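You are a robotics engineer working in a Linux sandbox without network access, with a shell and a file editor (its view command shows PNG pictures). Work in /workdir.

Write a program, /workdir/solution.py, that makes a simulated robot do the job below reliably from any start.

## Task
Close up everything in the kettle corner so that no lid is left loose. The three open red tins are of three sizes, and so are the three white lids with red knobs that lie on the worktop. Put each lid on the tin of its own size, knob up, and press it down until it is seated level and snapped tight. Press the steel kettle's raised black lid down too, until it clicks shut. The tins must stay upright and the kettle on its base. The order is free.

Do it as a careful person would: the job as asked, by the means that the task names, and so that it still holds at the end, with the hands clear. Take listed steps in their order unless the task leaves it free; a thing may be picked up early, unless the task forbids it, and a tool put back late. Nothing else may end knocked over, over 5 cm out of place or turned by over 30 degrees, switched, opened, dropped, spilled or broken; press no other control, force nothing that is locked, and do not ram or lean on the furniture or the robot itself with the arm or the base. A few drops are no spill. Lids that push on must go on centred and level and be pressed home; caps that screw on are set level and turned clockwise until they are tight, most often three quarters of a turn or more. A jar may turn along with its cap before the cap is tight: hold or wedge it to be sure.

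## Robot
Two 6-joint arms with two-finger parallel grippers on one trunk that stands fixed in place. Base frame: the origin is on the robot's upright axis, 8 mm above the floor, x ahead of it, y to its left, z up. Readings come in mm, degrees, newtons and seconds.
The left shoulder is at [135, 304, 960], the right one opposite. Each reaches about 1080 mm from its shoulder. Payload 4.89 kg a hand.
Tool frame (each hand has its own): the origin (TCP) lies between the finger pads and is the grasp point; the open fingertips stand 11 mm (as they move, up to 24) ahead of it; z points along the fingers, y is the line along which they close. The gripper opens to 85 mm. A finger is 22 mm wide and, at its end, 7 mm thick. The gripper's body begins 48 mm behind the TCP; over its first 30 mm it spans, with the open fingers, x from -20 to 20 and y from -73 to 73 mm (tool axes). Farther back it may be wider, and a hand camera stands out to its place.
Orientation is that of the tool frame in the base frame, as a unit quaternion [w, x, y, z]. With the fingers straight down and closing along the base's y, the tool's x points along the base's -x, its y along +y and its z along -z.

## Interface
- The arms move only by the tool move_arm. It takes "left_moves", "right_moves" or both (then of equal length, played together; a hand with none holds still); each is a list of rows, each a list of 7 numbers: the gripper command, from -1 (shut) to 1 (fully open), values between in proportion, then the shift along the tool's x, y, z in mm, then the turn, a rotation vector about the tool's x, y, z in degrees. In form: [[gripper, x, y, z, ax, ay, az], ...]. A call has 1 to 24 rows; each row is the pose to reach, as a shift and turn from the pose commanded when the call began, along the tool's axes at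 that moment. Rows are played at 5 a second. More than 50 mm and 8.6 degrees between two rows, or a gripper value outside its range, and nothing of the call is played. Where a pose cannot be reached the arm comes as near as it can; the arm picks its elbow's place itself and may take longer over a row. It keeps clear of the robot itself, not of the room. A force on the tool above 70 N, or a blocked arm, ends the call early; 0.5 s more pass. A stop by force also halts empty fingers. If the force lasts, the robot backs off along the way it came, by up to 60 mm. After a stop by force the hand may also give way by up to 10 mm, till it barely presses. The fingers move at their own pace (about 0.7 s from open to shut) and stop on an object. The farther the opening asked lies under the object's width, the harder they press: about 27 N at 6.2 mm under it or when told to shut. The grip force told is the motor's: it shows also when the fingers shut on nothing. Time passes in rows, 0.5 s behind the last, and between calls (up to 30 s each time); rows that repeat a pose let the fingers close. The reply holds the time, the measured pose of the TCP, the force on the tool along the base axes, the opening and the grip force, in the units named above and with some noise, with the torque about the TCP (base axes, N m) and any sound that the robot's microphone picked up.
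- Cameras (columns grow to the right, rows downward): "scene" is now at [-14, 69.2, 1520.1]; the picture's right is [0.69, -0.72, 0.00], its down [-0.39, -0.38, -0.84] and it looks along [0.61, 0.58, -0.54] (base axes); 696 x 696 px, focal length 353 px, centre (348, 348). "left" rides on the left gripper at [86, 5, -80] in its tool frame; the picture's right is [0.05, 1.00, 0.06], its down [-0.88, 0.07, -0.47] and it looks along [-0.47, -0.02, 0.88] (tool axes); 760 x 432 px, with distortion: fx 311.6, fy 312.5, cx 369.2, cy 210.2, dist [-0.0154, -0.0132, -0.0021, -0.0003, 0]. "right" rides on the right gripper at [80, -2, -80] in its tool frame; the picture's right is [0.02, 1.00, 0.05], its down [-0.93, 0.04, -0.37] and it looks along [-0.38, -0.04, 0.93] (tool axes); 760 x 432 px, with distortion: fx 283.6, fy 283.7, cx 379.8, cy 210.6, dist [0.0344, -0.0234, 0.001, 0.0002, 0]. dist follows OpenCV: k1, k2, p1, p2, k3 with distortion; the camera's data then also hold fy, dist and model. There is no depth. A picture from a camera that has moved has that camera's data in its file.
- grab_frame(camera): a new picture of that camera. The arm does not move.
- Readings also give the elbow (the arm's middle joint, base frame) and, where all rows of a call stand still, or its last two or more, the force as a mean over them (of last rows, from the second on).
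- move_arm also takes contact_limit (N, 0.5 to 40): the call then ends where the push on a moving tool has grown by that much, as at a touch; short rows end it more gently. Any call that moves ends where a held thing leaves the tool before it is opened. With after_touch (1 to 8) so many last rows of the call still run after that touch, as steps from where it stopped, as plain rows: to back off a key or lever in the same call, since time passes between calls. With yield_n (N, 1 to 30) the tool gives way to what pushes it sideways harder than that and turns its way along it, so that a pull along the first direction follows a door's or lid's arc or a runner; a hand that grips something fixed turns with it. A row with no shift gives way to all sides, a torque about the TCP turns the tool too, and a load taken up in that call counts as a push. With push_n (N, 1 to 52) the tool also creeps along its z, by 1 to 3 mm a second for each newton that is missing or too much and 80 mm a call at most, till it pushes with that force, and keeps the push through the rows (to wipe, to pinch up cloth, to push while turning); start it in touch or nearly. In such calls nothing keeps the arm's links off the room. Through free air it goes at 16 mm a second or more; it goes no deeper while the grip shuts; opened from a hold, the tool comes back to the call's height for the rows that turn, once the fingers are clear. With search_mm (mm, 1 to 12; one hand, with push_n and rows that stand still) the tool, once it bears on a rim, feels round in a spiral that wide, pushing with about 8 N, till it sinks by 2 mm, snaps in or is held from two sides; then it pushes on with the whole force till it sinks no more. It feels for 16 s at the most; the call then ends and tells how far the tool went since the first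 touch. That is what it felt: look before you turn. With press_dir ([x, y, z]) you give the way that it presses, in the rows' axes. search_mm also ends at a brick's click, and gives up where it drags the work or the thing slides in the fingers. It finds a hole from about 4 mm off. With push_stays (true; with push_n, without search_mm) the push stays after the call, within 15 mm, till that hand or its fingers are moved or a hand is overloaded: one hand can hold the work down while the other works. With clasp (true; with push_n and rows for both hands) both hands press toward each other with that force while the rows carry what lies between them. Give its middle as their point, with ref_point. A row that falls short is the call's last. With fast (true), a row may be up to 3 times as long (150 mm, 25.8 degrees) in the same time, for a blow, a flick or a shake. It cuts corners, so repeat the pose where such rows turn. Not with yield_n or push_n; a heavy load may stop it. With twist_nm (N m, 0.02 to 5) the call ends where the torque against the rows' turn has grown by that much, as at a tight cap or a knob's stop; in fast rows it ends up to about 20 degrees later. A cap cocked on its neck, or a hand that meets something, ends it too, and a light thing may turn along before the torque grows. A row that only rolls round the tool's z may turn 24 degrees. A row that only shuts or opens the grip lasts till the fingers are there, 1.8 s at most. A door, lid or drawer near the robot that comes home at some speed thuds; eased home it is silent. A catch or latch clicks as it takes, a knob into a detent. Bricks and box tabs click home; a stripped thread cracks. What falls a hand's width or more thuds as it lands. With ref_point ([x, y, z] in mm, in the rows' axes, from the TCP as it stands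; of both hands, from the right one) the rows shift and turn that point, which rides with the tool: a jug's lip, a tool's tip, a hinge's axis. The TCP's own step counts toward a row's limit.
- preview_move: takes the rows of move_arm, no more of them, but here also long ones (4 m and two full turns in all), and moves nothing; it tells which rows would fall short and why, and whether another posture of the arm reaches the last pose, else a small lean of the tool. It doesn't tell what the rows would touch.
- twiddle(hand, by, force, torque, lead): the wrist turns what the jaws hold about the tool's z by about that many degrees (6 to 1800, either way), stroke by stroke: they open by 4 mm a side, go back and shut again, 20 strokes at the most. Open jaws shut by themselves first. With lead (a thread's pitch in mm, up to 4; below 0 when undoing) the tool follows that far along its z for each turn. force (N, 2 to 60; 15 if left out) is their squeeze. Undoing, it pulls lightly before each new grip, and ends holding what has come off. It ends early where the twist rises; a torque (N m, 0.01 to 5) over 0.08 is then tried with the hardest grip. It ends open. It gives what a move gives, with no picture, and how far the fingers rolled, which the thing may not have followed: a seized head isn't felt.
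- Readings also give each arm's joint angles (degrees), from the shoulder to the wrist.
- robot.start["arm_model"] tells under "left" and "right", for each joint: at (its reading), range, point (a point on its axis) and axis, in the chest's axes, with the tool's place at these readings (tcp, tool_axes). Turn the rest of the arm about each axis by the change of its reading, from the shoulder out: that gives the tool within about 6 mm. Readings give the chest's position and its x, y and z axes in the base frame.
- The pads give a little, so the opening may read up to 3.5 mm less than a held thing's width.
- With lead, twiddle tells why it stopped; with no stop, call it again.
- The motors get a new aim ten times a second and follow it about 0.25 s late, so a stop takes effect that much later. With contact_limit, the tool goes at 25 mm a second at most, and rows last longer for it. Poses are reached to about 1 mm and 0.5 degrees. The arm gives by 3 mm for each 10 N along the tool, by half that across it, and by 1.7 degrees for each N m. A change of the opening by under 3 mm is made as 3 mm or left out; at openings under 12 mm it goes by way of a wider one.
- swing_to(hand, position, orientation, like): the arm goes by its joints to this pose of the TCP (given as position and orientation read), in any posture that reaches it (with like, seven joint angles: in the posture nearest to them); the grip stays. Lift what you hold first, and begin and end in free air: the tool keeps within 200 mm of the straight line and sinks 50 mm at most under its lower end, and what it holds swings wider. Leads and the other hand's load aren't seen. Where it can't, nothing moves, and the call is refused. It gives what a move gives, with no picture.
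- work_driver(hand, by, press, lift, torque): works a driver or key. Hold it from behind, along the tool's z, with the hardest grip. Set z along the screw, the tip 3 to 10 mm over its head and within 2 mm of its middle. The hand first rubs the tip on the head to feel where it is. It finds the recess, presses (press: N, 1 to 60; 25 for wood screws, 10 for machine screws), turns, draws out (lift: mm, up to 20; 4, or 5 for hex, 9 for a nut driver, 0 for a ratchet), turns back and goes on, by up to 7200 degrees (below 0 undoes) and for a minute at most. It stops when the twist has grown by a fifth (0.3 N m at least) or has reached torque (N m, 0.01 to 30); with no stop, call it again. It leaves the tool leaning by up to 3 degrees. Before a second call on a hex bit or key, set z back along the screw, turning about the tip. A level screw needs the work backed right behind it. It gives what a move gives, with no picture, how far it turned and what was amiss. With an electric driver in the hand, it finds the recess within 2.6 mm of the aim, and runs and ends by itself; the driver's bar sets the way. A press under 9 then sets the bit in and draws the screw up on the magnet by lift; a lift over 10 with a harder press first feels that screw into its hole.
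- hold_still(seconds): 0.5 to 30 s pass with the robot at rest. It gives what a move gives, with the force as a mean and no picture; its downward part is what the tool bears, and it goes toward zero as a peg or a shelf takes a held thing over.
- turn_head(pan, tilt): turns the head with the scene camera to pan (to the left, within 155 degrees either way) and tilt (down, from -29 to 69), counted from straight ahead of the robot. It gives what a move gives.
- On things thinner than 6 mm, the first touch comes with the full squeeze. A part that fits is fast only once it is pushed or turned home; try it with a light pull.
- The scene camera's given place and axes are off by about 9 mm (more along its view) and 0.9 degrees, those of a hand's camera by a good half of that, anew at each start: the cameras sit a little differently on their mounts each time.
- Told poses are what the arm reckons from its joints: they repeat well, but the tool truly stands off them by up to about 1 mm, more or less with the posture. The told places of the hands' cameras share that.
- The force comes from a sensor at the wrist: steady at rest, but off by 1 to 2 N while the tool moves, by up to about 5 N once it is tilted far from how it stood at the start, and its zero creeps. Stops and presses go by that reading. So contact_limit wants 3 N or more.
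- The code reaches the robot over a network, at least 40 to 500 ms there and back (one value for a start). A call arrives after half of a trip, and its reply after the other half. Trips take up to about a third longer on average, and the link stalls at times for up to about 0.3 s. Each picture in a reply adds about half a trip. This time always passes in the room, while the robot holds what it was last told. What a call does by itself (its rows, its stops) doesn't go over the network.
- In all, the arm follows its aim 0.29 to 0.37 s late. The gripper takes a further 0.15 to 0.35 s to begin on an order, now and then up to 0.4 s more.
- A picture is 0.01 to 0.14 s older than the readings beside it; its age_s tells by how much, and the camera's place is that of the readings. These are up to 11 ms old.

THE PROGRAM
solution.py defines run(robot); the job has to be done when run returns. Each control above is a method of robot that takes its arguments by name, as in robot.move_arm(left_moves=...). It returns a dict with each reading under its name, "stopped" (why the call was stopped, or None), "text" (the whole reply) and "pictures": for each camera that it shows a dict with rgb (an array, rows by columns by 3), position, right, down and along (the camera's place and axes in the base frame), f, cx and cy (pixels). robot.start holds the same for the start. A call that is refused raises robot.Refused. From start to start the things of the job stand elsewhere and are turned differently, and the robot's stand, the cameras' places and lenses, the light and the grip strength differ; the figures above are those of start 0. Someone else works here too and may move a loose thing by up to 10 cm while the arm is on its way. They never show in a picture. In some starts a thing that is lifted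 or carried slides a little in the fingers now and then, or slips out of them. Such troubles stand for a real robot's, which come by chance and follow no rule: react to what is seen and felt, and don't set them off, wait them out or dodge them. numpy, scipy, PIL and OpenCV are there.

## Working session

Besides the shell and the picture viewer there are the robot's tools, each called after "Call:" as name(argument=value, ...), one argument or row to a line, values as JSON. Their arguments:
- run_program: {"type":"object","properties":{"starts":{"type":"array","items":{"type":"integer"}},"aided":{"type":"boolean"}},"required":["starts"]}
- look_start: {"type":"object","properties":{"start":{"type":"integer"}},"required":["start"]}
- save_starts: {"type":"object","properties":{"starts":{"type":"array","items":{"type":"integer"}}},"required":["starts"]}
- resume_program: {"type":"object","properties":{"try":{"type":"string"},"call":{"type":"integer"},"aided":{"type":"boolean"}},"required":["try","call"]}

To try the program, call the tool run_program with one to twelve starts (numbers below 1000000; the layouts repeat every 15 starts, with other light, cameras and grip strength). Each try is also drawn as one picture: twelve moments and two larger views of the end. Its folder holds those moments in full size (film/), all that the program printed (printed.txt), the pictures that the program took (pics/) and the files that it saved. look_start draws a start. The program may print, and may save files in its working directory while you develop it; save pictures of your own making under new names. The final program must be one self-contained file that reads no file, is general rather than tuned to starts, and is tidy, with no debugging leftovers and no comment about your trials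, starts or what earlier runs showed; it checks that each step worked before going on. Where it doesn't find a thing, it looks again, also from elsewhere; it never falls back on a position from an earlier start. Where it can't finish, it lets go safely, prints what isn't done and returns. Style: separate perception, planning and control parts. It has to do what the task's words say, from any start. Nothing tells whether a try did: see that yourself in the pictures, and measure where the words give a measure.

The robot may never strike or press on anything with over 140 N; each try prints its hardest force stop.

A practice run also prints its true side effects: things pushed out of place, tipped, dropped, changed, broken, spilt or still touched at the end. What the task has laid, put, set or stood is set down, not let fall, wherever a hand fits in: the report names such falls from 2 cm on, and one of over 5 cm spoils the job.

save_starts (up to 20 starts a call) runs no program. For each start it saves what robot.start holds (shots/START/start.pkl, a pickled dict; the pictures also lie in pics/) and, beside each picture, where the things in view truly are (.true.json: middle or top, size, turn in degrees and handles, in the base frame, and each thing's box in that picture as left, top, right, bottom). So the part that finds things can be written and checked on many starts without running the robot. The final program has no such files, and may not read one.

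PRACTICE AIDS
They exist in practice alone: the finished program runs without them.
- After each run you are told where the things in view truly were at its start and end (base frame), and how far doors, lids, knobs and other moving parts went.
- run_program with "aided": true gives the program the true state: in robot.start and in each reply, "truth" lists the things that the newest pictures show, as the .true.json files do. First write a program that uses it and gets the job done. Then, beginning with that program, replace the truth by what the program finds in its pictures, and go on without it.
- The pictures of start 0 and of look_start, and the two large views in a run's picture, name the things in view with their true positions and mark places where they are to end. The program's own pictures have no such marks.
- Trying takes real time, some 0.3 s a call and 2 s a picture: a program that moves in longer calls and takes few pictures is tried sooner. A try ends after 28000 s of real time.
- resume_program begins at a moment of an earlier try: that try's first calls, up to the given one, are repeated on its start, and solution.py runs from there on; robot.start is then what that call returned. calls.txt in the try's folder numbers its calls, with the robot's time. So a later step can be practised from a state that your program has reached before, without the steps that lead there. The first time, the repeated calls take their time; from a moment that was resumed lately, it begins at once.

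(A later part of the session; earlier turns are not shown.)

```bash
            raise StepFailed("the lid is up again")
        self.kettle_shut = True

    # ---- the tins ----

    def pick_lid(self, pair, tried):
        """Take a lid by its knob, following it if it is moved; return the hand that holds it."""
        lid = pair.lid
        for _ in range(4):
            hand, pose = self.choose(
                lambda h: plan_pick(self.space(h, PICK_OPENING, [lid]), pair, h.pose.heading), tried)
            if hand.mount is None:
                self.survey(hand)
            local, planned = grip_point(pose.lean), lid.centre
            hand.set_opening(PICK_OPENING)
            for height in (130.0, 30.0):
                self.travel(hand, hand.arm.nearest(pose.shifted(height * UP), 0.0))
                if lid not in self.refresh(hand, hand.look()):
                    raise StepFailed("the lid is not where it was")
                pose = pose.placing(local, lid.centre)
                strain = self.space(hand, without=[lid]).strain(pose)
                if gap(lid.centre, planned) > 12 or not np.isfinite(strain):
                    break
            else:
                tried.append((hand, pose))
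                self.grip_knob(hand, lid, pose)
                return hand
        raise StepFailed("the lid keeps moving")

    def grip_knob(self, hand, lid, pose):
        hand.move(pose.shifted(24 * UP))
        touched = hand.feel(pose.shifted(-10 * UP))
        if not touched or hand.pose.position[2] > pose.position[2] + 5:
            raise StepFailed("the fingers did not come down beside the knob")
        hand.move(replace(pose, position=at_height(pose.position, hand.pose.position[2] + 3.5)))
        hand.set_opening(0.0)
        if not hand.grips_knob():
            raise StepFailed("the fingers missed the knob")
        hand.lid, hand.held = lid, hand.to_tool(lid.centre) * [1, 0, 1]
        self.check_held_lid(hand, hand.look())
        hand.move(hand.pose.shifted(25 * UP))

    def find_seat(self, hand, pair):
        """Carry the lid beside its tin, see where that stands now, and return the seating pose."""
        for _ in range(4):
            planned = pair.tin.centre
            seat = plan_seat(self.space(hand, without=[pair.tin]), pair, hand.pose, hand.held)
            looks = plan_tin_look(self.space(hand), self.scene, hand.camera, pair, seat, hand.held,
                                  hand.pose.position)
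            if not looks:
                raise StepFailed("the tin cannot be seen past the lid")
            for pose in (looks[0], hand.arm.nearest(looks[0].shifted(170 * UP))):
                self.travel(hand, pose)
                view = hand.look()
                self.check_held_lid(hand, view)
                if pair.tin in self.refresh(hand, view):
                    break
            else:
                raise StepFailed("the tin is not where it was")
            if gap(pair.tin.centre, planned) < 12:
                return seat.placing(hand.held, pair.seat)
        raise StepFailed("the tin keeps moving")

    def seat_lid(self, hand, pair):
        """Centre the held lid on its tin and press it home; tell whether it snapped."""
        seat = self.find_seat(hand, pair)
        self.travel(hand, seat.shifted(12 * UP))
        self.check_held_lid(hand, hand.look())
        hand.move(hand.pose.shifted(pair.seat + 6 * UP - hand.to_base(hand.held)))
        goal = hand.pose.shifted(pair.seat - 10 * UP - hand.to_base(hand.held))
        hand.sounds = ""
        if hand.feel(goal) and hand.press_until("snap"):
            return True
        hand.move(seat.shifted(20 * UP))
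        return False

    def close_tin(self, pair, tried):
        hand = self.pick_lid(pair, tried)
        if not any(self.seat_lid(hand, pair) for _ in range(3)):
            raise StepFailed("the lid did not snap")
        pair.lid.centre, pair.closed = pair.seat, True
        self.let_go(hand)
        if pair.lid not in self.refresh(hand, hand.look()):
            print("lid not seen after seat")

    def let_go(self, hand):
        hand.lid = None
        hand.set_opening(PICK_OPENING)
        hand.move(hand.pose.shifted(25 * UP), hand.arm.nearest(hand.pose.shifted(70 * UP), 0.0))

    # ---- all of it ----

    def recover(self):
        for hand in self.hands:
            if hand not in self.resting:
                self.let_go(hand)
                self.survey(hand)

    def attempt(self, name, step):
        tried = []
        for _ in range(self.ATTEMPTS):
            try:
                step(tried)
                print(f"Closed {name}.")
                return
            except StepFailed as failure:
                print(f"Closing {name}: {failure}.")
                self.recover()

    def run(self):
        self.find_work()
        self.find_everything()
        if self.scene.kettle is not None:
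            self.attempt("the kettle", self.close_kettle)
        for pair in sorted(self.scene.pairs, key=lambda p: -p.lid.radius):
            self.attempt(pair.name, lambda tried: self.close_tin(pair, tried))
        for hand in self.hands:
            self.rest(hand)


def run(robot):
    Job(robot).run()
E
cat > src/dbg.py <<'E'


# ---------------- development logging (not part of the final program) ----------------
import time as _time, pickle as _pickle, traceback as _tb
np.set_printoptions(precision=1,suppress=True,linewidth=250)
_LOG=open('log.txt','w'); _T={}; _D=[]; _S={'t':0,'n':0}
def _log(*a): print(*a,file=_LOG,flush=True)
def _near(kind,c):
    L=[t for k,t in _T.items() if k.endswith('tin' if kind=='tin' else 'tin lid')]
    return min(L,key=lambda t:gap(t['centre'],c)) if L else None
def _err(d):
    t=_near(d.kind,d.centre)
    if t is None: return f"{d.kind[0]}{d.radius:.1f}{d.centre}"
    z=t['foot_top_z'][1] if d.kind=='tin' else t['centre'][2]-9.5
    return f"{d.kind[0]}{d.radius:.1f}e{d.centre-[*t['centre'][:2],z]}"+(f"tilt{t['tilt']}" if t['tilt'] else '')
class _R:
    def __init__(s,r): s._r=r; s.start=r.start; s.Refused=r.Refused; s._note(r.start)
    def _note(s,rep):
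        for t in rep.get('truth',[]):
            o=_T.get(t['name'])
            held=any(h.lid is not None and 'lid' in t['name'] and abs(t.get('size',[0])[0]/2-h.lid.radius)<2 for h in _S.get('hands',[]))
            if o and not held and np.linalg.norm(np.subtract(o['centre'],t['centre']))>3: _log('   TRUTH moved',t['name'],o['centre'],t['centre'],t.get('tilt'),t.get('now'))
            _T[t['name']]=t
    def __getattr__(s,n):
        def f(**k):
            rep=getattr(s._r,n)(**k); s._note(rep); _S['n']+=1
            if n=='move_arm':
                h='left' if 'left_moves' in k else 'right'; _S['t']=rep['time']
                ex={a:b for a,b in rep.items() if ' hand' in a or a=='heard'}
                _log(f"  #{_S['n']} t{rep['time']} {h[0]} n{len(k[h+'_moves'])}",{a:b for a,b in k.items() if a in('push_n','contact_limit')} or '',rep[h+'_position'],'F',rep[h+'_ft_force'],'op',rep[h+'_opening'],('STOP '+rep['stopped'][10:110]) if rep['stopped'] else '',ex or '')
            if n=='grab_frame':
                p=dict(rep['pictures'][k['camera']]); p['rgb']=cv2.imencode('.png',p['rgb'])[1]
                h=next((h for h in _S['hands'] if h.side==k['camera']),None)
                _D.append(dict(n=_S['n'],cam=k['camera'],pic=p,truth=dict(_T),who=[f.name for f in _tb.extract_stack()][-3],
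                   **(dict(mount=h.mount,tool=h.measured(),held=h.held if h.lid else None,radius=h.lid and h.lid.radius) if h else {}),
                   discs=[(d.kind,d.centre,d.radius) for d in _S['job'].scene.discs]))
            return rep
        return f
def _wrap(cls,name,after=None):
    g=getattr(cls,name)
    def f(self,*a,**k):
        if after is None: _log('>',name)
        t=_time.process_time(); r=g(self,*a,**k)
        if after: _log(f"= {name} #{_S['n']} pic{len(_D)-1} cpu{_time.process_time()-t:.1f}",after(self,r,*a))
        return r
    setattr(cls,name,f)
for _n in 'close_kettle pick_lid grip_knob find_seat seat_lid let_go recover put_down turn_over'.split():
    if hasattr(Job,_n): _wrap(Job,_n)
_wrap(Job,'survey',lambda j,r,h,*a:f"{h.side} mount {h.mount} top {j.scene.middle[2]:.1f} "+' '.join(map(_err,r))+f" {j.scene.kettle}")
_wrap(Job,'refresh',lambda j,r,*a:' '.join(map(_err,r)))
_wrap(Job,'choose',lambda j,r,*a:f"{r[0].side} heading {r[1].heading:.0f} lean {r[1].lean}")
_wrap(Job,'check_held_lid',lambda j,r,h,*a:f"held {h.held} {r} "+_err(h.lid))
def run(robot):
    j=Job(_R(robot)); _S['hands']=j.hands; _S['job']=j
    try: j.run()
    finally: _pickle.dump(_D,open('data.pkl','wb'))
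E
cat > build.sh <<'E'
#!/bin/bash
# ./build.sh [dbg]
cd /workdir; cat src/[0-9]_*.py > solution.py; [ "$1" = dbg ] && cat src/dbg.py >> solution.py; python3 -m py_compile solution.py; wc -l solution.py
E
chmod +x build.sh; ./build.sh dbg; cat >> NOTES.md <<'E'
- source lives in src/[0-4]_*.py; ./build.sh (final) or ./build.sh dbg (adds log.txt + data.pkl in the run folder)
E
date
```

```text
1244 solution.py
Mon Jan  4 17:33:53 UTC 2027
```

Call:
run_program(
  starts=[0,6],
  aided=true,
)

```text
start 0: the program ran to its end; ended at 168 s after 87 calls; force stops 0; side effects: none; picture: runs/007_start0/film.png
truly, at the start (base frame, mm): tea tin middle [538.0, 609.0, 954.0], turned -130.0 degrees; salt tin middle [347.0, 777.0, 947.0], turned 172.0 degrees; sugar tin middle [621.0, 402.0, 962.0], turned 73.0 degrees; kettle lid middle [671.0, 744.0, 1183.0], turned to 82.0 degrees (shut 0.0, open 82.0); tea tin lid middle [389.0, 619.0, 916.0], turned -159.0 degrees; sugar tin lid middle [520.0, 484.0, 916.0], turned -95.0 degrees
truly, at the end (base frame, mm): tea tin middle [537.0, 608.0, 954.0], turned -130.0 degrees; salt tin middle [347.0, 777.0, 947.0], turned 172.0 degrees; sugar tin middle [621.0, 402.0, 962.0], turned 73.0 degrees; kettle lid middle [720.0, 741.0, 1127.0], turned to -0.0 degrees (shut 0.0, open 82.0)
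truly, parts that move: kettle lid turns from 0 (shut) to 82 (open) degrees: 82 at the start, -0 to 82 on the way, -0 at the end; front right hob knob turns from 0 (shut) to 180 (open) degrees: 0 at the start, 0 to 0 on the way, 0 at the end; back right hob knob turns from 0 (shut) to 180 (open) degrees: 0 at the start, 0 to 0 on the way, 0 at the end; front left hob knob turns from 0 (shut) to 180 (open) degrees: 0 at the start, 0 to 0 on the way, 0 at the end; kettle switch turns from 0 (shut) to 14 (open) degrees: 0 at the start, 0 to 0 on the way, 0 at the end; coffee maker lid turns from 0 (shut) to 95 (open) degrees: -0 at the start, -0 to -0 on the way, -0 at the end; coffee maker switch turns from -18 (shut) to 18 (open) degrees: -18 at the start, -18 to -18 on the way, -18 at the end; top cutlery unit drawer slides from 0 (shut) to 475 (open) mm: 0 at the start, 0 to 0 on the way, 0 at the end
Closed the kettle.
Closed the tin of about 90 mm.
Closed the tin of about 80 mm.

start 6: the program ran to its end; ended at 232 s after 104 calls; force stops 0; side effects: none; picture: runs/007_start6/film.png
truly, at the start (base frame, mm): tea tin middle [845.0, -126.0, 969.0], turned 179.0 degrees; salt tin middle [872.0, 95.0, 962.0], turned 104.0 degrees; sugar tin middle [729.0, -422.0, 977.0], turned -41.0 degrees; kettle lid middle [1017.0, -159.0, 1198.0], turned to 82.0 degrees (shut 0.0, open 82.0)
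truly, at the end (base frame, mm): tea tin middle [844.0, -126.0, 969.0], turned 179.0 degrees; salt tin middle [872.0, 96.0, 962.0], turned 104.0 degrees; sugar tin middle [729.0, -422.0, 977.0], turned -41.0 degrees; kettle lid middle [1046.0, -198.0, 1142.0], turned to -0.0 degrees (shut 0.0, open 82.0)
truly, parts that move: kettle lid turns from 0 (shut) to 82 (open) degrees: 82 at the start, -0 to 82 on the way, -0 at the end; kettle switch turns from 0 (shut) to 14 (open) degrees: 0 at the start, 0 to 0 on the way, 0 at the end; top cutlery unit drawer slides from 0 (shut) to 475 (open) mm: 0 at the start, 0 to 0 on the way, 0 at the end; coffee maker lid turns from 0 (shut) to 95 (open) degrees: -0 at the start, -0 to -0 on the way, -0 at the end; coffee maker switch turns from -18 (shut) to 18 (open) degrees: -18 at the start, -18 to -18 on the way, -18 at the end; second cutlery unit drawer slides from 0 (shut) to 475 (open) mm: 0 at the start, 0 to 0 on the way, 0 at the end; toaster cancel button slides from 0 (shut) to 2 (open) mm: -0 at the start, -0 to -0 on the way, -0 at the end; front right hob knob turns from 0 (shut) to 180 (open) degrees: 0 at the start, 0 to 0 on the way, 0 at the end
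Closed the kettle.
Closed the tin of about 100 mm.
Closed the tin of about 90 mm.
Closed the tin of about 80 mm.
```

```bash
cd /workdir && cat build.sh && cat src/0_head.py src/1_perception.py
```

```text
#!/bin/bash
# ./build.sh [dbg]
cd /workdir; cat src/[0-9]_*.py > solution.py; [ "$1" = dbg ] && cat src/dbg.py >> solution.py; python3 -m py_compile solution.py; wc -l solution.py
"""Close the kettle's lid and snap each white lid onto the red tin of its own size.

Perception  finds round lids, tin rims and the kettle in the pictures.
Planning    picks hands, hand poses and routes that are in reach and clear of things.
Control     drives one hand: free moves, moves to a touch, gripping and pressing.
The job     ties them together, checks every step and tries again where one fails.

Lengths are in mm, angles in degrees, forces in newtons, places in the base frame.
"""
import itertools
from dataclasses import dataclass, field, replace

import cv2
import numpy as np
from scipy import ndimage
from scipy.optimize import least_squares, minimize
from scipy.spatial.transform import Rotation

UP = np.array([0.0, 0.0, 1.0])

# Rough heights that only aim the first looks; the true ones are measured.
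USUAL_WORKTOP = 905.0
USUAL_TIN_HEIGHT = 105.0

TIN_COUNT = 3
LID_OVERHANG = 5.0      # a lid's radius beyond the inner radius of its tin
LID_THICKNESS = 4.5
KNOB_MIDDLE = 16.0      # a knob's widest part, above the lid's upper face
KNOB_TOP = 23.0
KNOB_WIDTHS = (18.0, 28.0)

FINGER_LENGTH = 23.5    # from the TCP to the tips of nearly shut fingers
FINGER_HALF_WIDTH = 11.0
FULL_OPENING = 85.0
PICK_OPENING = 48.0


class StepFailed(Exception):
    """A step did not have the effect that it should have had."""


def unit(v):
    return v / np.linalg.norm(v, axis=-1, keepdims=True)


def level(degrees):
    """Level unit vector(s) with the given bearing(s)."""
    a = np.radians(degrees)
    return np.stack([np.cos(a), np.sin(a), np.zeros_like(a)], -1)


def bearing(v):
    return float(np.degrees(np.arctan2(v[1], v[0])))


def gap(a, b):
    """Distance between two places as seen from above."""
    return float(np.hypot(a[0] - b[0], a[1] - b[1]))


def at_height(point, z):
    return np.array([point[0], point[1], z])


# ======================================================================================
# Perception
# ======================================================================================

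class View:
    """A picture and its camera; mount corrects the told camera (shift, then turn)."""

    def __init__(self, picture, mount=(0.0,) * 6):
        self.rgb = np.asarray(picture["rgb"], np.float32)
        axes = np.column_stack([picture[k] for k in ("right", "down", "along")])
        self.told = np.array(picture["position"], float), Rotation.from_matrix(axes).as_matrix()
        self.focal = np.array([picture["f"], picture.get("fy", picture["f"])])
        self.middle = np.array([picture["cx"], picture["cy"]])
        self.dist = np.array(picture.get("dist", np.zeros(5)), float)
        self.remount(np.array(mount))

    def remount(self, mount):
        position, axes = self.told
        self.position = position + axes @ mount[:3]
        self.axes = axes @ Rotation.from_rotvec(mount[3:], degrees=True).as_matrix()

    def rays(self, points):
        """Directions to the points, in the camera's axes."""
        return unit((points - self.position) @ self.axes)

    def pixels(self, rays):
        depth = np.maximum(rays[..., 2], 0.1)
        x, y = rays[..., 0] / depth, rays[..., 1] / depth
        k1, k2, p1, p2, k3 = self.dist
        r2 = np.minimum(x * x + y * y, 1.3 * np.sum((self.middle / self.focal) ** 2))
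        gain = 1 + r2 * (k1 + r2 * (k2 + r2 * k3))
        bent = np.stack([x * gain + 2 * p1 * x * y + p2 * (r2 + 2 * x * x),
                         y * gain + 2 * p2 * x * y + p1 * (r2 + 2 * y * y)], -1)
        return np.where(rays[..., 2:] > 0.1, bent * self.focal + self.middle - 0.5, -100.0)

    def colours(self, points):
        """Colours at a two-dimensional array of points; NaN outside the picture."""
        pixels = self.pixels(self.rays(points)).astype(np.float32)
        return cv2.remap(self.rgb, pixels, None, cv2.INTER_LINEAR, borderValue=(np.nan,) * 3)

    def on_plane(self, rays, z):
        """Where the rays meet the level plane at height z."""
        ways = rays @ self.axes.T
        return self.position + ways * (z - self.position[2]) / ways[..., 2:]

    def grain(self, point):
        """Size of a pixel at the point."""
        return max((point - self.position) @ self.axes[:, 2], 50.0) / self.focal[0]


@dataclass(eq=False)
class Disc:
    """A level circle: the upper face of a "lid", or the inner edge of the rim of a "tin"."""
    kind: str
    centre: np.ndarray
    radius: float


@dataclass(eq=False)
class Sighting:
    """The outline of a disc in one view, as a cone of rays."""
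    kind: str
    view: View
    rays: np.ndarray

    def disc(self, z):
        """The disc that was seen, if it lies at height z."""
        points = self.view.on_plane(self.rays, z)
        centre = points.mean(0)
        return Disc(self.kind, centre, float(np.linalg.norm(points - centre, axis=1).mean()))


def paleness(rgb):
    """Lowest on red paint, highest on white; wood and the black hob lie between."""
    return 2.5 * np.log(rgb[..., 1] + 10) - 1.5 * np.log(rgb[..., 0] + 10)


def redness(rgb):
    return np.log((rgb[..., 0] + 10) / (rgb[..., 1] + 10))


def lightness(rgb):
    """Sets black plastic off from wood, steel and wall."""
    return np.log(rgb[..., 0] + 10)


def typical(values):
    """Median of the values that lie inside the picture."""
    values = values[np.isfinite(values)]
    return np.median(values) if values.size else np.nan


def plane_grid(centre, half, step):
    ticks = step * np.arange(-np.ceil(half / step), np.ceil(half / step) + 1)
    x, y = np.meshgrid(ticks, ticks)
    return centre + np.stack([x, y, np.zeros_like(x)], -1)


def circle_votes(plane, radius, step):
    """For each cell of a map, the share of a circle round it on which the map rises outward."""
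    dy, dx = np.nan_to_num(np.gradient(cv2.GaussianBlur(plane, (5, 5), 0.9)))
    slope = np.sqrt(dx * dx + dy * dy + 0.06 ** 2)
    cells = plane_grid(np.zeros(3), radius + 2 * step, step)
    distance = np.linalg.norm(cells, axis=-1) + 1e-6
    ring = np.clip(1 - np.abs(distance - radius) / step, 0, 1)
    ring /= ring.sum() * distance
    return sum(cv2.filter2D(d / slope, -1, ring * cells[..., i], borderType=cv2.BORDER_CONSTANT)
               for i, d in enumerate((dx, dy)))


def peaks(votes, apart):
    """Cells of the local maxima, the highest first."""
    cells = np.argwhere((votes > 0.1) & (votes == ndimage.maximum_filter(votes, apart)))
    return sorted(map(tuple, cells), key=lambda cell: -votes[cell])


def find_edges(view, kind, outline, spokes, span):
    """How far out along each spoke the edge lies from the outline, and whether it is distinct."""
    grain = view.grain(outline.mean(0))
    step = grain / 4
    offsets = np.arange(-span - 2 * grain, span + 2 * grain, step)
    rgb = view.colours(outline[:, None] + spokes[:, None] * offsets[:, None])
    profile = -rgb[..., 1] / 100 if kind == "lid" else paleness(rgb)
    rise = np.nan_to_num(ndimage.gaussian_filter1d(profile, 2.5, axis=1, order=1, mode="nearest"))
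    k = np.argmax(rise * (np.abs(offsets) < span), 1).clip(1, len(offsets) - 2)
    before, top, after = (rise[np.arange(len(k)), k + i] for i in (-1, 0, 1))
    fine = np.clip(0.5 * (before - after) / np.minimum(before - 2 * top + after, -1e-9), -1, 1)
    return offsets[k] + step * fine, top > max(0.15 * np.percentile(top, 80), 1e-3)


def trace_disc(view, disc):
    """Fit a roughly known disc to its edge; also tell on what share of it the edge was found."""
    spokes = level(np.arange(0, 360, 4.0))
    design = np.column_stack([spokes[:, :2], np.ones(len(spokes))])
    grain = view.grain(disc.centre)
    slack = 0.5 + 0.6 * grain
    for span in (5, 2, 2):
        outline = disc.centre + disc.radius * spokes
        edge, distinct = find_edges(view, disc.kind, outline, spokes, span + 2 * grain)
        if distinct.mean() < 0.3:
            return disc, 0.0
        fit = np.zeros(3)
        for width in (4 * slack + 2.5, 3 * slack + 1.5, 2 * slack + 0.5) + (1.5 * slack,) * 3:
            weight = distinct * np.clip(1 - ((edge - design @ fit) / width) ** 2, 0, 1)
            fit = np.linalg.lstsq(design * weight[:, None], edge * weight, rcond=None)[0]
        disc = Disc(disc.kind, disc.centre + at_height(fit, 0), disc.radius + fit[2])
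    return disc, np.mean(distinct & (np.abs(edge - design @ fit) < slack))


def has_right_colours(view, disc):
    """A tin is deep red inside; a lid is plain white with a red knob over its middle."""
    spokes = level(np.arange(0, 360, 10.0))[:, None]
    rgb = view.colours(disc.centre + spokes * disc.radius * np.c_[[0.55, 0.7, 0.85, 1.25]])
    face, border, outside = rgb[:, :3], rgb[:, 2], rgb[:, 3]
    pale, red = typical(paleness(border)), typical(redness(border))
    if disc.kind == "tin":
        return red > 0.6 and typical(paleness(outside)) - pale > 0.7
    knob = view.colours(disc.centre + KNOB_TOP * UP + spokes * np.c_[[2.0, 5.0]])
    return (typical(np.abs(paleness(face) - typical(paleness(face)))) < 0.17
            and pale - typical(paleness(outside)) > 0.25
            and pale - typical(paleness(knob)) > 0.6
            and typical(redness(knob)) - red > 0.15)


def find_discs(view, kind, around, half=450.0, radii=np.arange(33, 60, 2.5)):
    """Sightings of lids or open tins in the level square about a place."""
    step = 2.5
    grid = plane_grid(around, half, step)
    plane = paleness(view.colours(grid)) * (1 if kind == "tin" else -1)
    votes = np.array([circle_votes(plane, radius, step) for radius in radii])
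    best, size = votes.max(0), votes.argmax(0)
    found = []
    for cell in peaks(best * (best > 0.5), 25):
        disc, share = trace_disc(view, Disc(kind, grid[cell], radii[size[cell]]))
        if share > 0.62 and has_right_colours(view, disc):
            outline = disc.centre + disc.radius * level(np.arange(0, 360, 45.0))
            found.append(Sighting(kind, view, view.rays(outline)))
    return found


def find_lids_and_tins(view, around, half=450.0):
    """Sightings of both kinds about a place on the worktop."""
    return (find_discs(view, "lid", around + LID_THICKNESS * UP, half, np.arange(36, 76, 2.5))
            + find_discs(view, "tin", around + USUAL_TIN_HEIGHT * UP, half))


def find_work_area(view):
    """Rough middle of the lids and tins that the head camera sees, or None."""
    ahead = at_height(800 * level(bearing(view.axes[:, 2])), USUAL_WORKTOP)
    places = [s.disc(USUAL_WORKTOP + USUAL_TIN_HEIGHT * (s.kind == "tin")).centre
              for s in find_lids_and_tins(view, ahead, 600.0)]
    return at_height(np.mean(places, 0), USUAL_WORKTOP) if len(places) >= 2 else None


def triangulate(sightings):
    normal, target = np.zeros((3, 3)), np.zeros(3)
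    for s in sightings:
        way = unit(s.disc(0.0).centre - s.view.position)
        across = np.eye(3) - np.outer(way, way)
        normal += across
        target += across @ s.view.position
    return np.linalg.lstsq(normal, target, rcond=None)[0]


def group_sightings(sightings):
    """Sort sightings from several views into groups that each show one disc."""
    def agreeing(a, b):
        centre = triangulate([a, b])
        if not -60 < centre[2] - USUAL_WORKTOP < 200:
            return []
        radius = a.disc(centre[2]).radius
        seen = [(s, s.disc(centre[2])) for s in left if s.kind == a.kind]
        return [s for s, d in seen if gap(d.centre, centre) < 12 and abs(d.radius - radius) < 3]

    left, groups = list(sightings), []
    while True:
        best = max((agreeing(a, b) for a, b in itertools.combinations(left, 2)
                    if a.kind == b.kind and gap(a.view.position, b.view.position) > 60),
                   key=len, default=[])
        if len(best) < 2:
            return groups
        groups.append(best)
        left = [s for s in left if s not in best]


def measure_discs(groups, views):
    """Fit the discs, and the error in the camera's mount, to all sightings at once."""
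    mount_spread = np.array([3.0, 3.0, 6.0, 0.35, 0.35, 0.35])

    def misfits(x):
        for view in views:
            view.remount(x[:6] * mount_spread)
        parts = [x[:6]]
        for group, (*centre, radius) in zip(groups, x[6:].reshape(-1, 4)):
            for s in group:
                off = np.linalg.norm(s.view.on_plane(s.rays, centre[2]) - centre, axis=1) - radius
                parts.append(off / (0.6 if s.kind == "lid" else 1.0))
        return np.concatenate(parts)

    guess = [np.zeros(6)]
    for group in groups:
        centre = triangulate(group)
        guess.append([*centre, group[0].disc(centre[2]).radius])
    x = least_squares(misfits, np.concatenate(guess), loss="soft_l1", f_scale=2.0).x
    misfits(x)
    discs = [Disc(g[0].kind, row[:3], row[3]) for g, row in zip(groups, x[6:].reshape(-1, 4))]
    return discs, x[:6] * mount_spread


def find_again(view, disc, others):
    """Where the view shows a known disc now, or None; sightings of the others are passed over."""
    def misfit(sighting, known):
        seen = sighting.disc(known.centre[2])
        return abs(seen.radius - known.radius) + gap(seen.centre, known.centre) / 100

    matches = []
    for s in find_discs(view, disc.kind, disc.centre, 210.0, disc.radius + np.array([-1, 1.5])):
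        rivals = [misfit(s, other) for other in others if other.kind == disc.kind]
        seen = s.disc(disc.centre[2])
        if abs(seen.radius - disc.radius) < 3 and misfit(s, disc) < min(rivals, default=np.inf):
            matches.append((misfit(s, disc), seen.centre))
    return min(matches, key=lambda match: match[0])[1] if matches else None


def find_held_lid(view, lid):
    """Centre of a lid in the fingers, given where it is thought to be."""
    disc, share = trace_disc(view, lid)
    if share < 0.4:
        return None
    return view.position + (disc.centre - view.position) * lid.radius / disc.radius


@dataclass
class Kettle:
    """A jug kettle: foot is the middle of its base on the worktop, yaw its handle's bearing."""
    foot: np.ndarray
    yaw: float
    scale: float = 1.0
    raised: bool = True

    BASE_RADIUS = 86.0
    HANDLE = np.array([(105, 66), (117, 90), (117, 115), (117, 140), (117, 165), (115, 190),
                       (100, 208)], float)
    HINGE = (61.0, 225.0)
    LID_RADIUS = 57.0
    LID_KNOB = (72.0, 29.0)
    OPEN_ANGLE = 82.0

    def point(self, out, up, aside=0.0):
        """A point of the kettle: out toward the handle, up, and aside along the hinge."""
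        return self.foot + self.scale * (out * level(self.yaw) + up * UP
                                         + aside * level(self.yaw + 90))

    def lid_point(self, angle, along, above, aside=0.0):
        """A point of the lid when open by angle: along it from the hinge, and above its face."""
        c, s = np.cos(np.radians(angle)), np.sin(np.radians(angle))
        return self.point(self.HINGE[0] - c * along + s * above,
                          self.HINGE[1] + s * along + c * above, aside)


def kettle_evidence(views, kettle):
    """How well black parts show (-1 to 1) where the base, handle and raised lid should be."""
    def darker(view, part, *surroundings):
        light = lightness(view.colours(np.stack([part, *surroundings])))
        return np.tanh(2 * (light[1:].min(0) - light[0]))

    def across(view, curve):
        return unit(np.cross(np.gradient(curve, axis=0), curve - view.position))

    handle = kettle.point(kettle.HANDLE[:, :1], kettle.HANDLE[:, 1:])
    turn = np.radians(np.c_[-100:101:20])
    inset = kettle.LID_RADIUS - 5
    rim = kettle.lid_point(kettle.OPEN_ANGLE, kettle.LID_RADIUS + inset * np.cos(turn), 0.0,
                           inset * np.sin(turn))
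    parts = []
    for view in views:
        near = kettle.scale * level(bearing(view.position - kettle.foot) + np.arange(-75, 76, 10))
        beside = 19 * across(view, handle)
        beyond = 13 * across(view, rim)
        beyond *= np.sign(np.sum(beyond * (rim - rim.mean(0)), 1, keepdims=True))
        parts.append([darker(view, *(kettle.foot + (kettle.BASE_RADIUS + out) * near + up * UP
                                     for out, up in ((-4, 18), (6, 0), (-14, 50)))),
                      darker(view, handle, handle + beside, handle - beside),
                      darker(view, rim, rim + beyond)])
    parts = [np.concatenate(part) for part in zip(*parts)]
    return np.array([np.nansum(p) / (np.isfinite(p).sum() + 0.1 * len(p)) for p in parts])


def find_kettle(views, around):
    """The kettle near a place on the worktop, or None."""
    def fitted(foot):
        yaw = max(range(0, 360, 6), key=lambda y: kettle_evidence(views, Kettle(foot, y)).sum())

        def varied(x):
            return Kettle(foot + at_height(x, 0), yaw + x[2], 1 + np.clip(x[3] / 200, -0.1, 0.1))

        options = {"initial_simplex": np.vstack([np.zeros(4), 5 * np.eye(4)]),
                   "xatol": 0.5, "fatol": 0.01}
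        return varied(minimize(lambda x: -kettle_evidence(views, varied(x)).sum(), np.zeros(4),
                               method="Nelder-Mead", options=options).x)

    step = 6.0
    grid = plane_grid(around + 15 * UP, 600.0, step)
    votes = sum(circle_votes(lightness(v.colours(grid)), Kettle.BASE_RADIUS + 4, step)
                for v in views)
    kettles = [fitted(at_height(grid[cell], around[2])) for cell in peaks(votes, 11)[:8]]
    scored = [(kettle_evidence(views, kettle), kettle) for kettle in kettles]
    scored = [(e, kettle) for e, kettle in scored if e[0] > 0.4 and e[1] > 0.3]
    if not scored:
        return None
    evidence, kettle = max(scored, key=lambda pair: pair[0].sum())
    return replace(kettle, raised=evidence[2] > 0.15)
```

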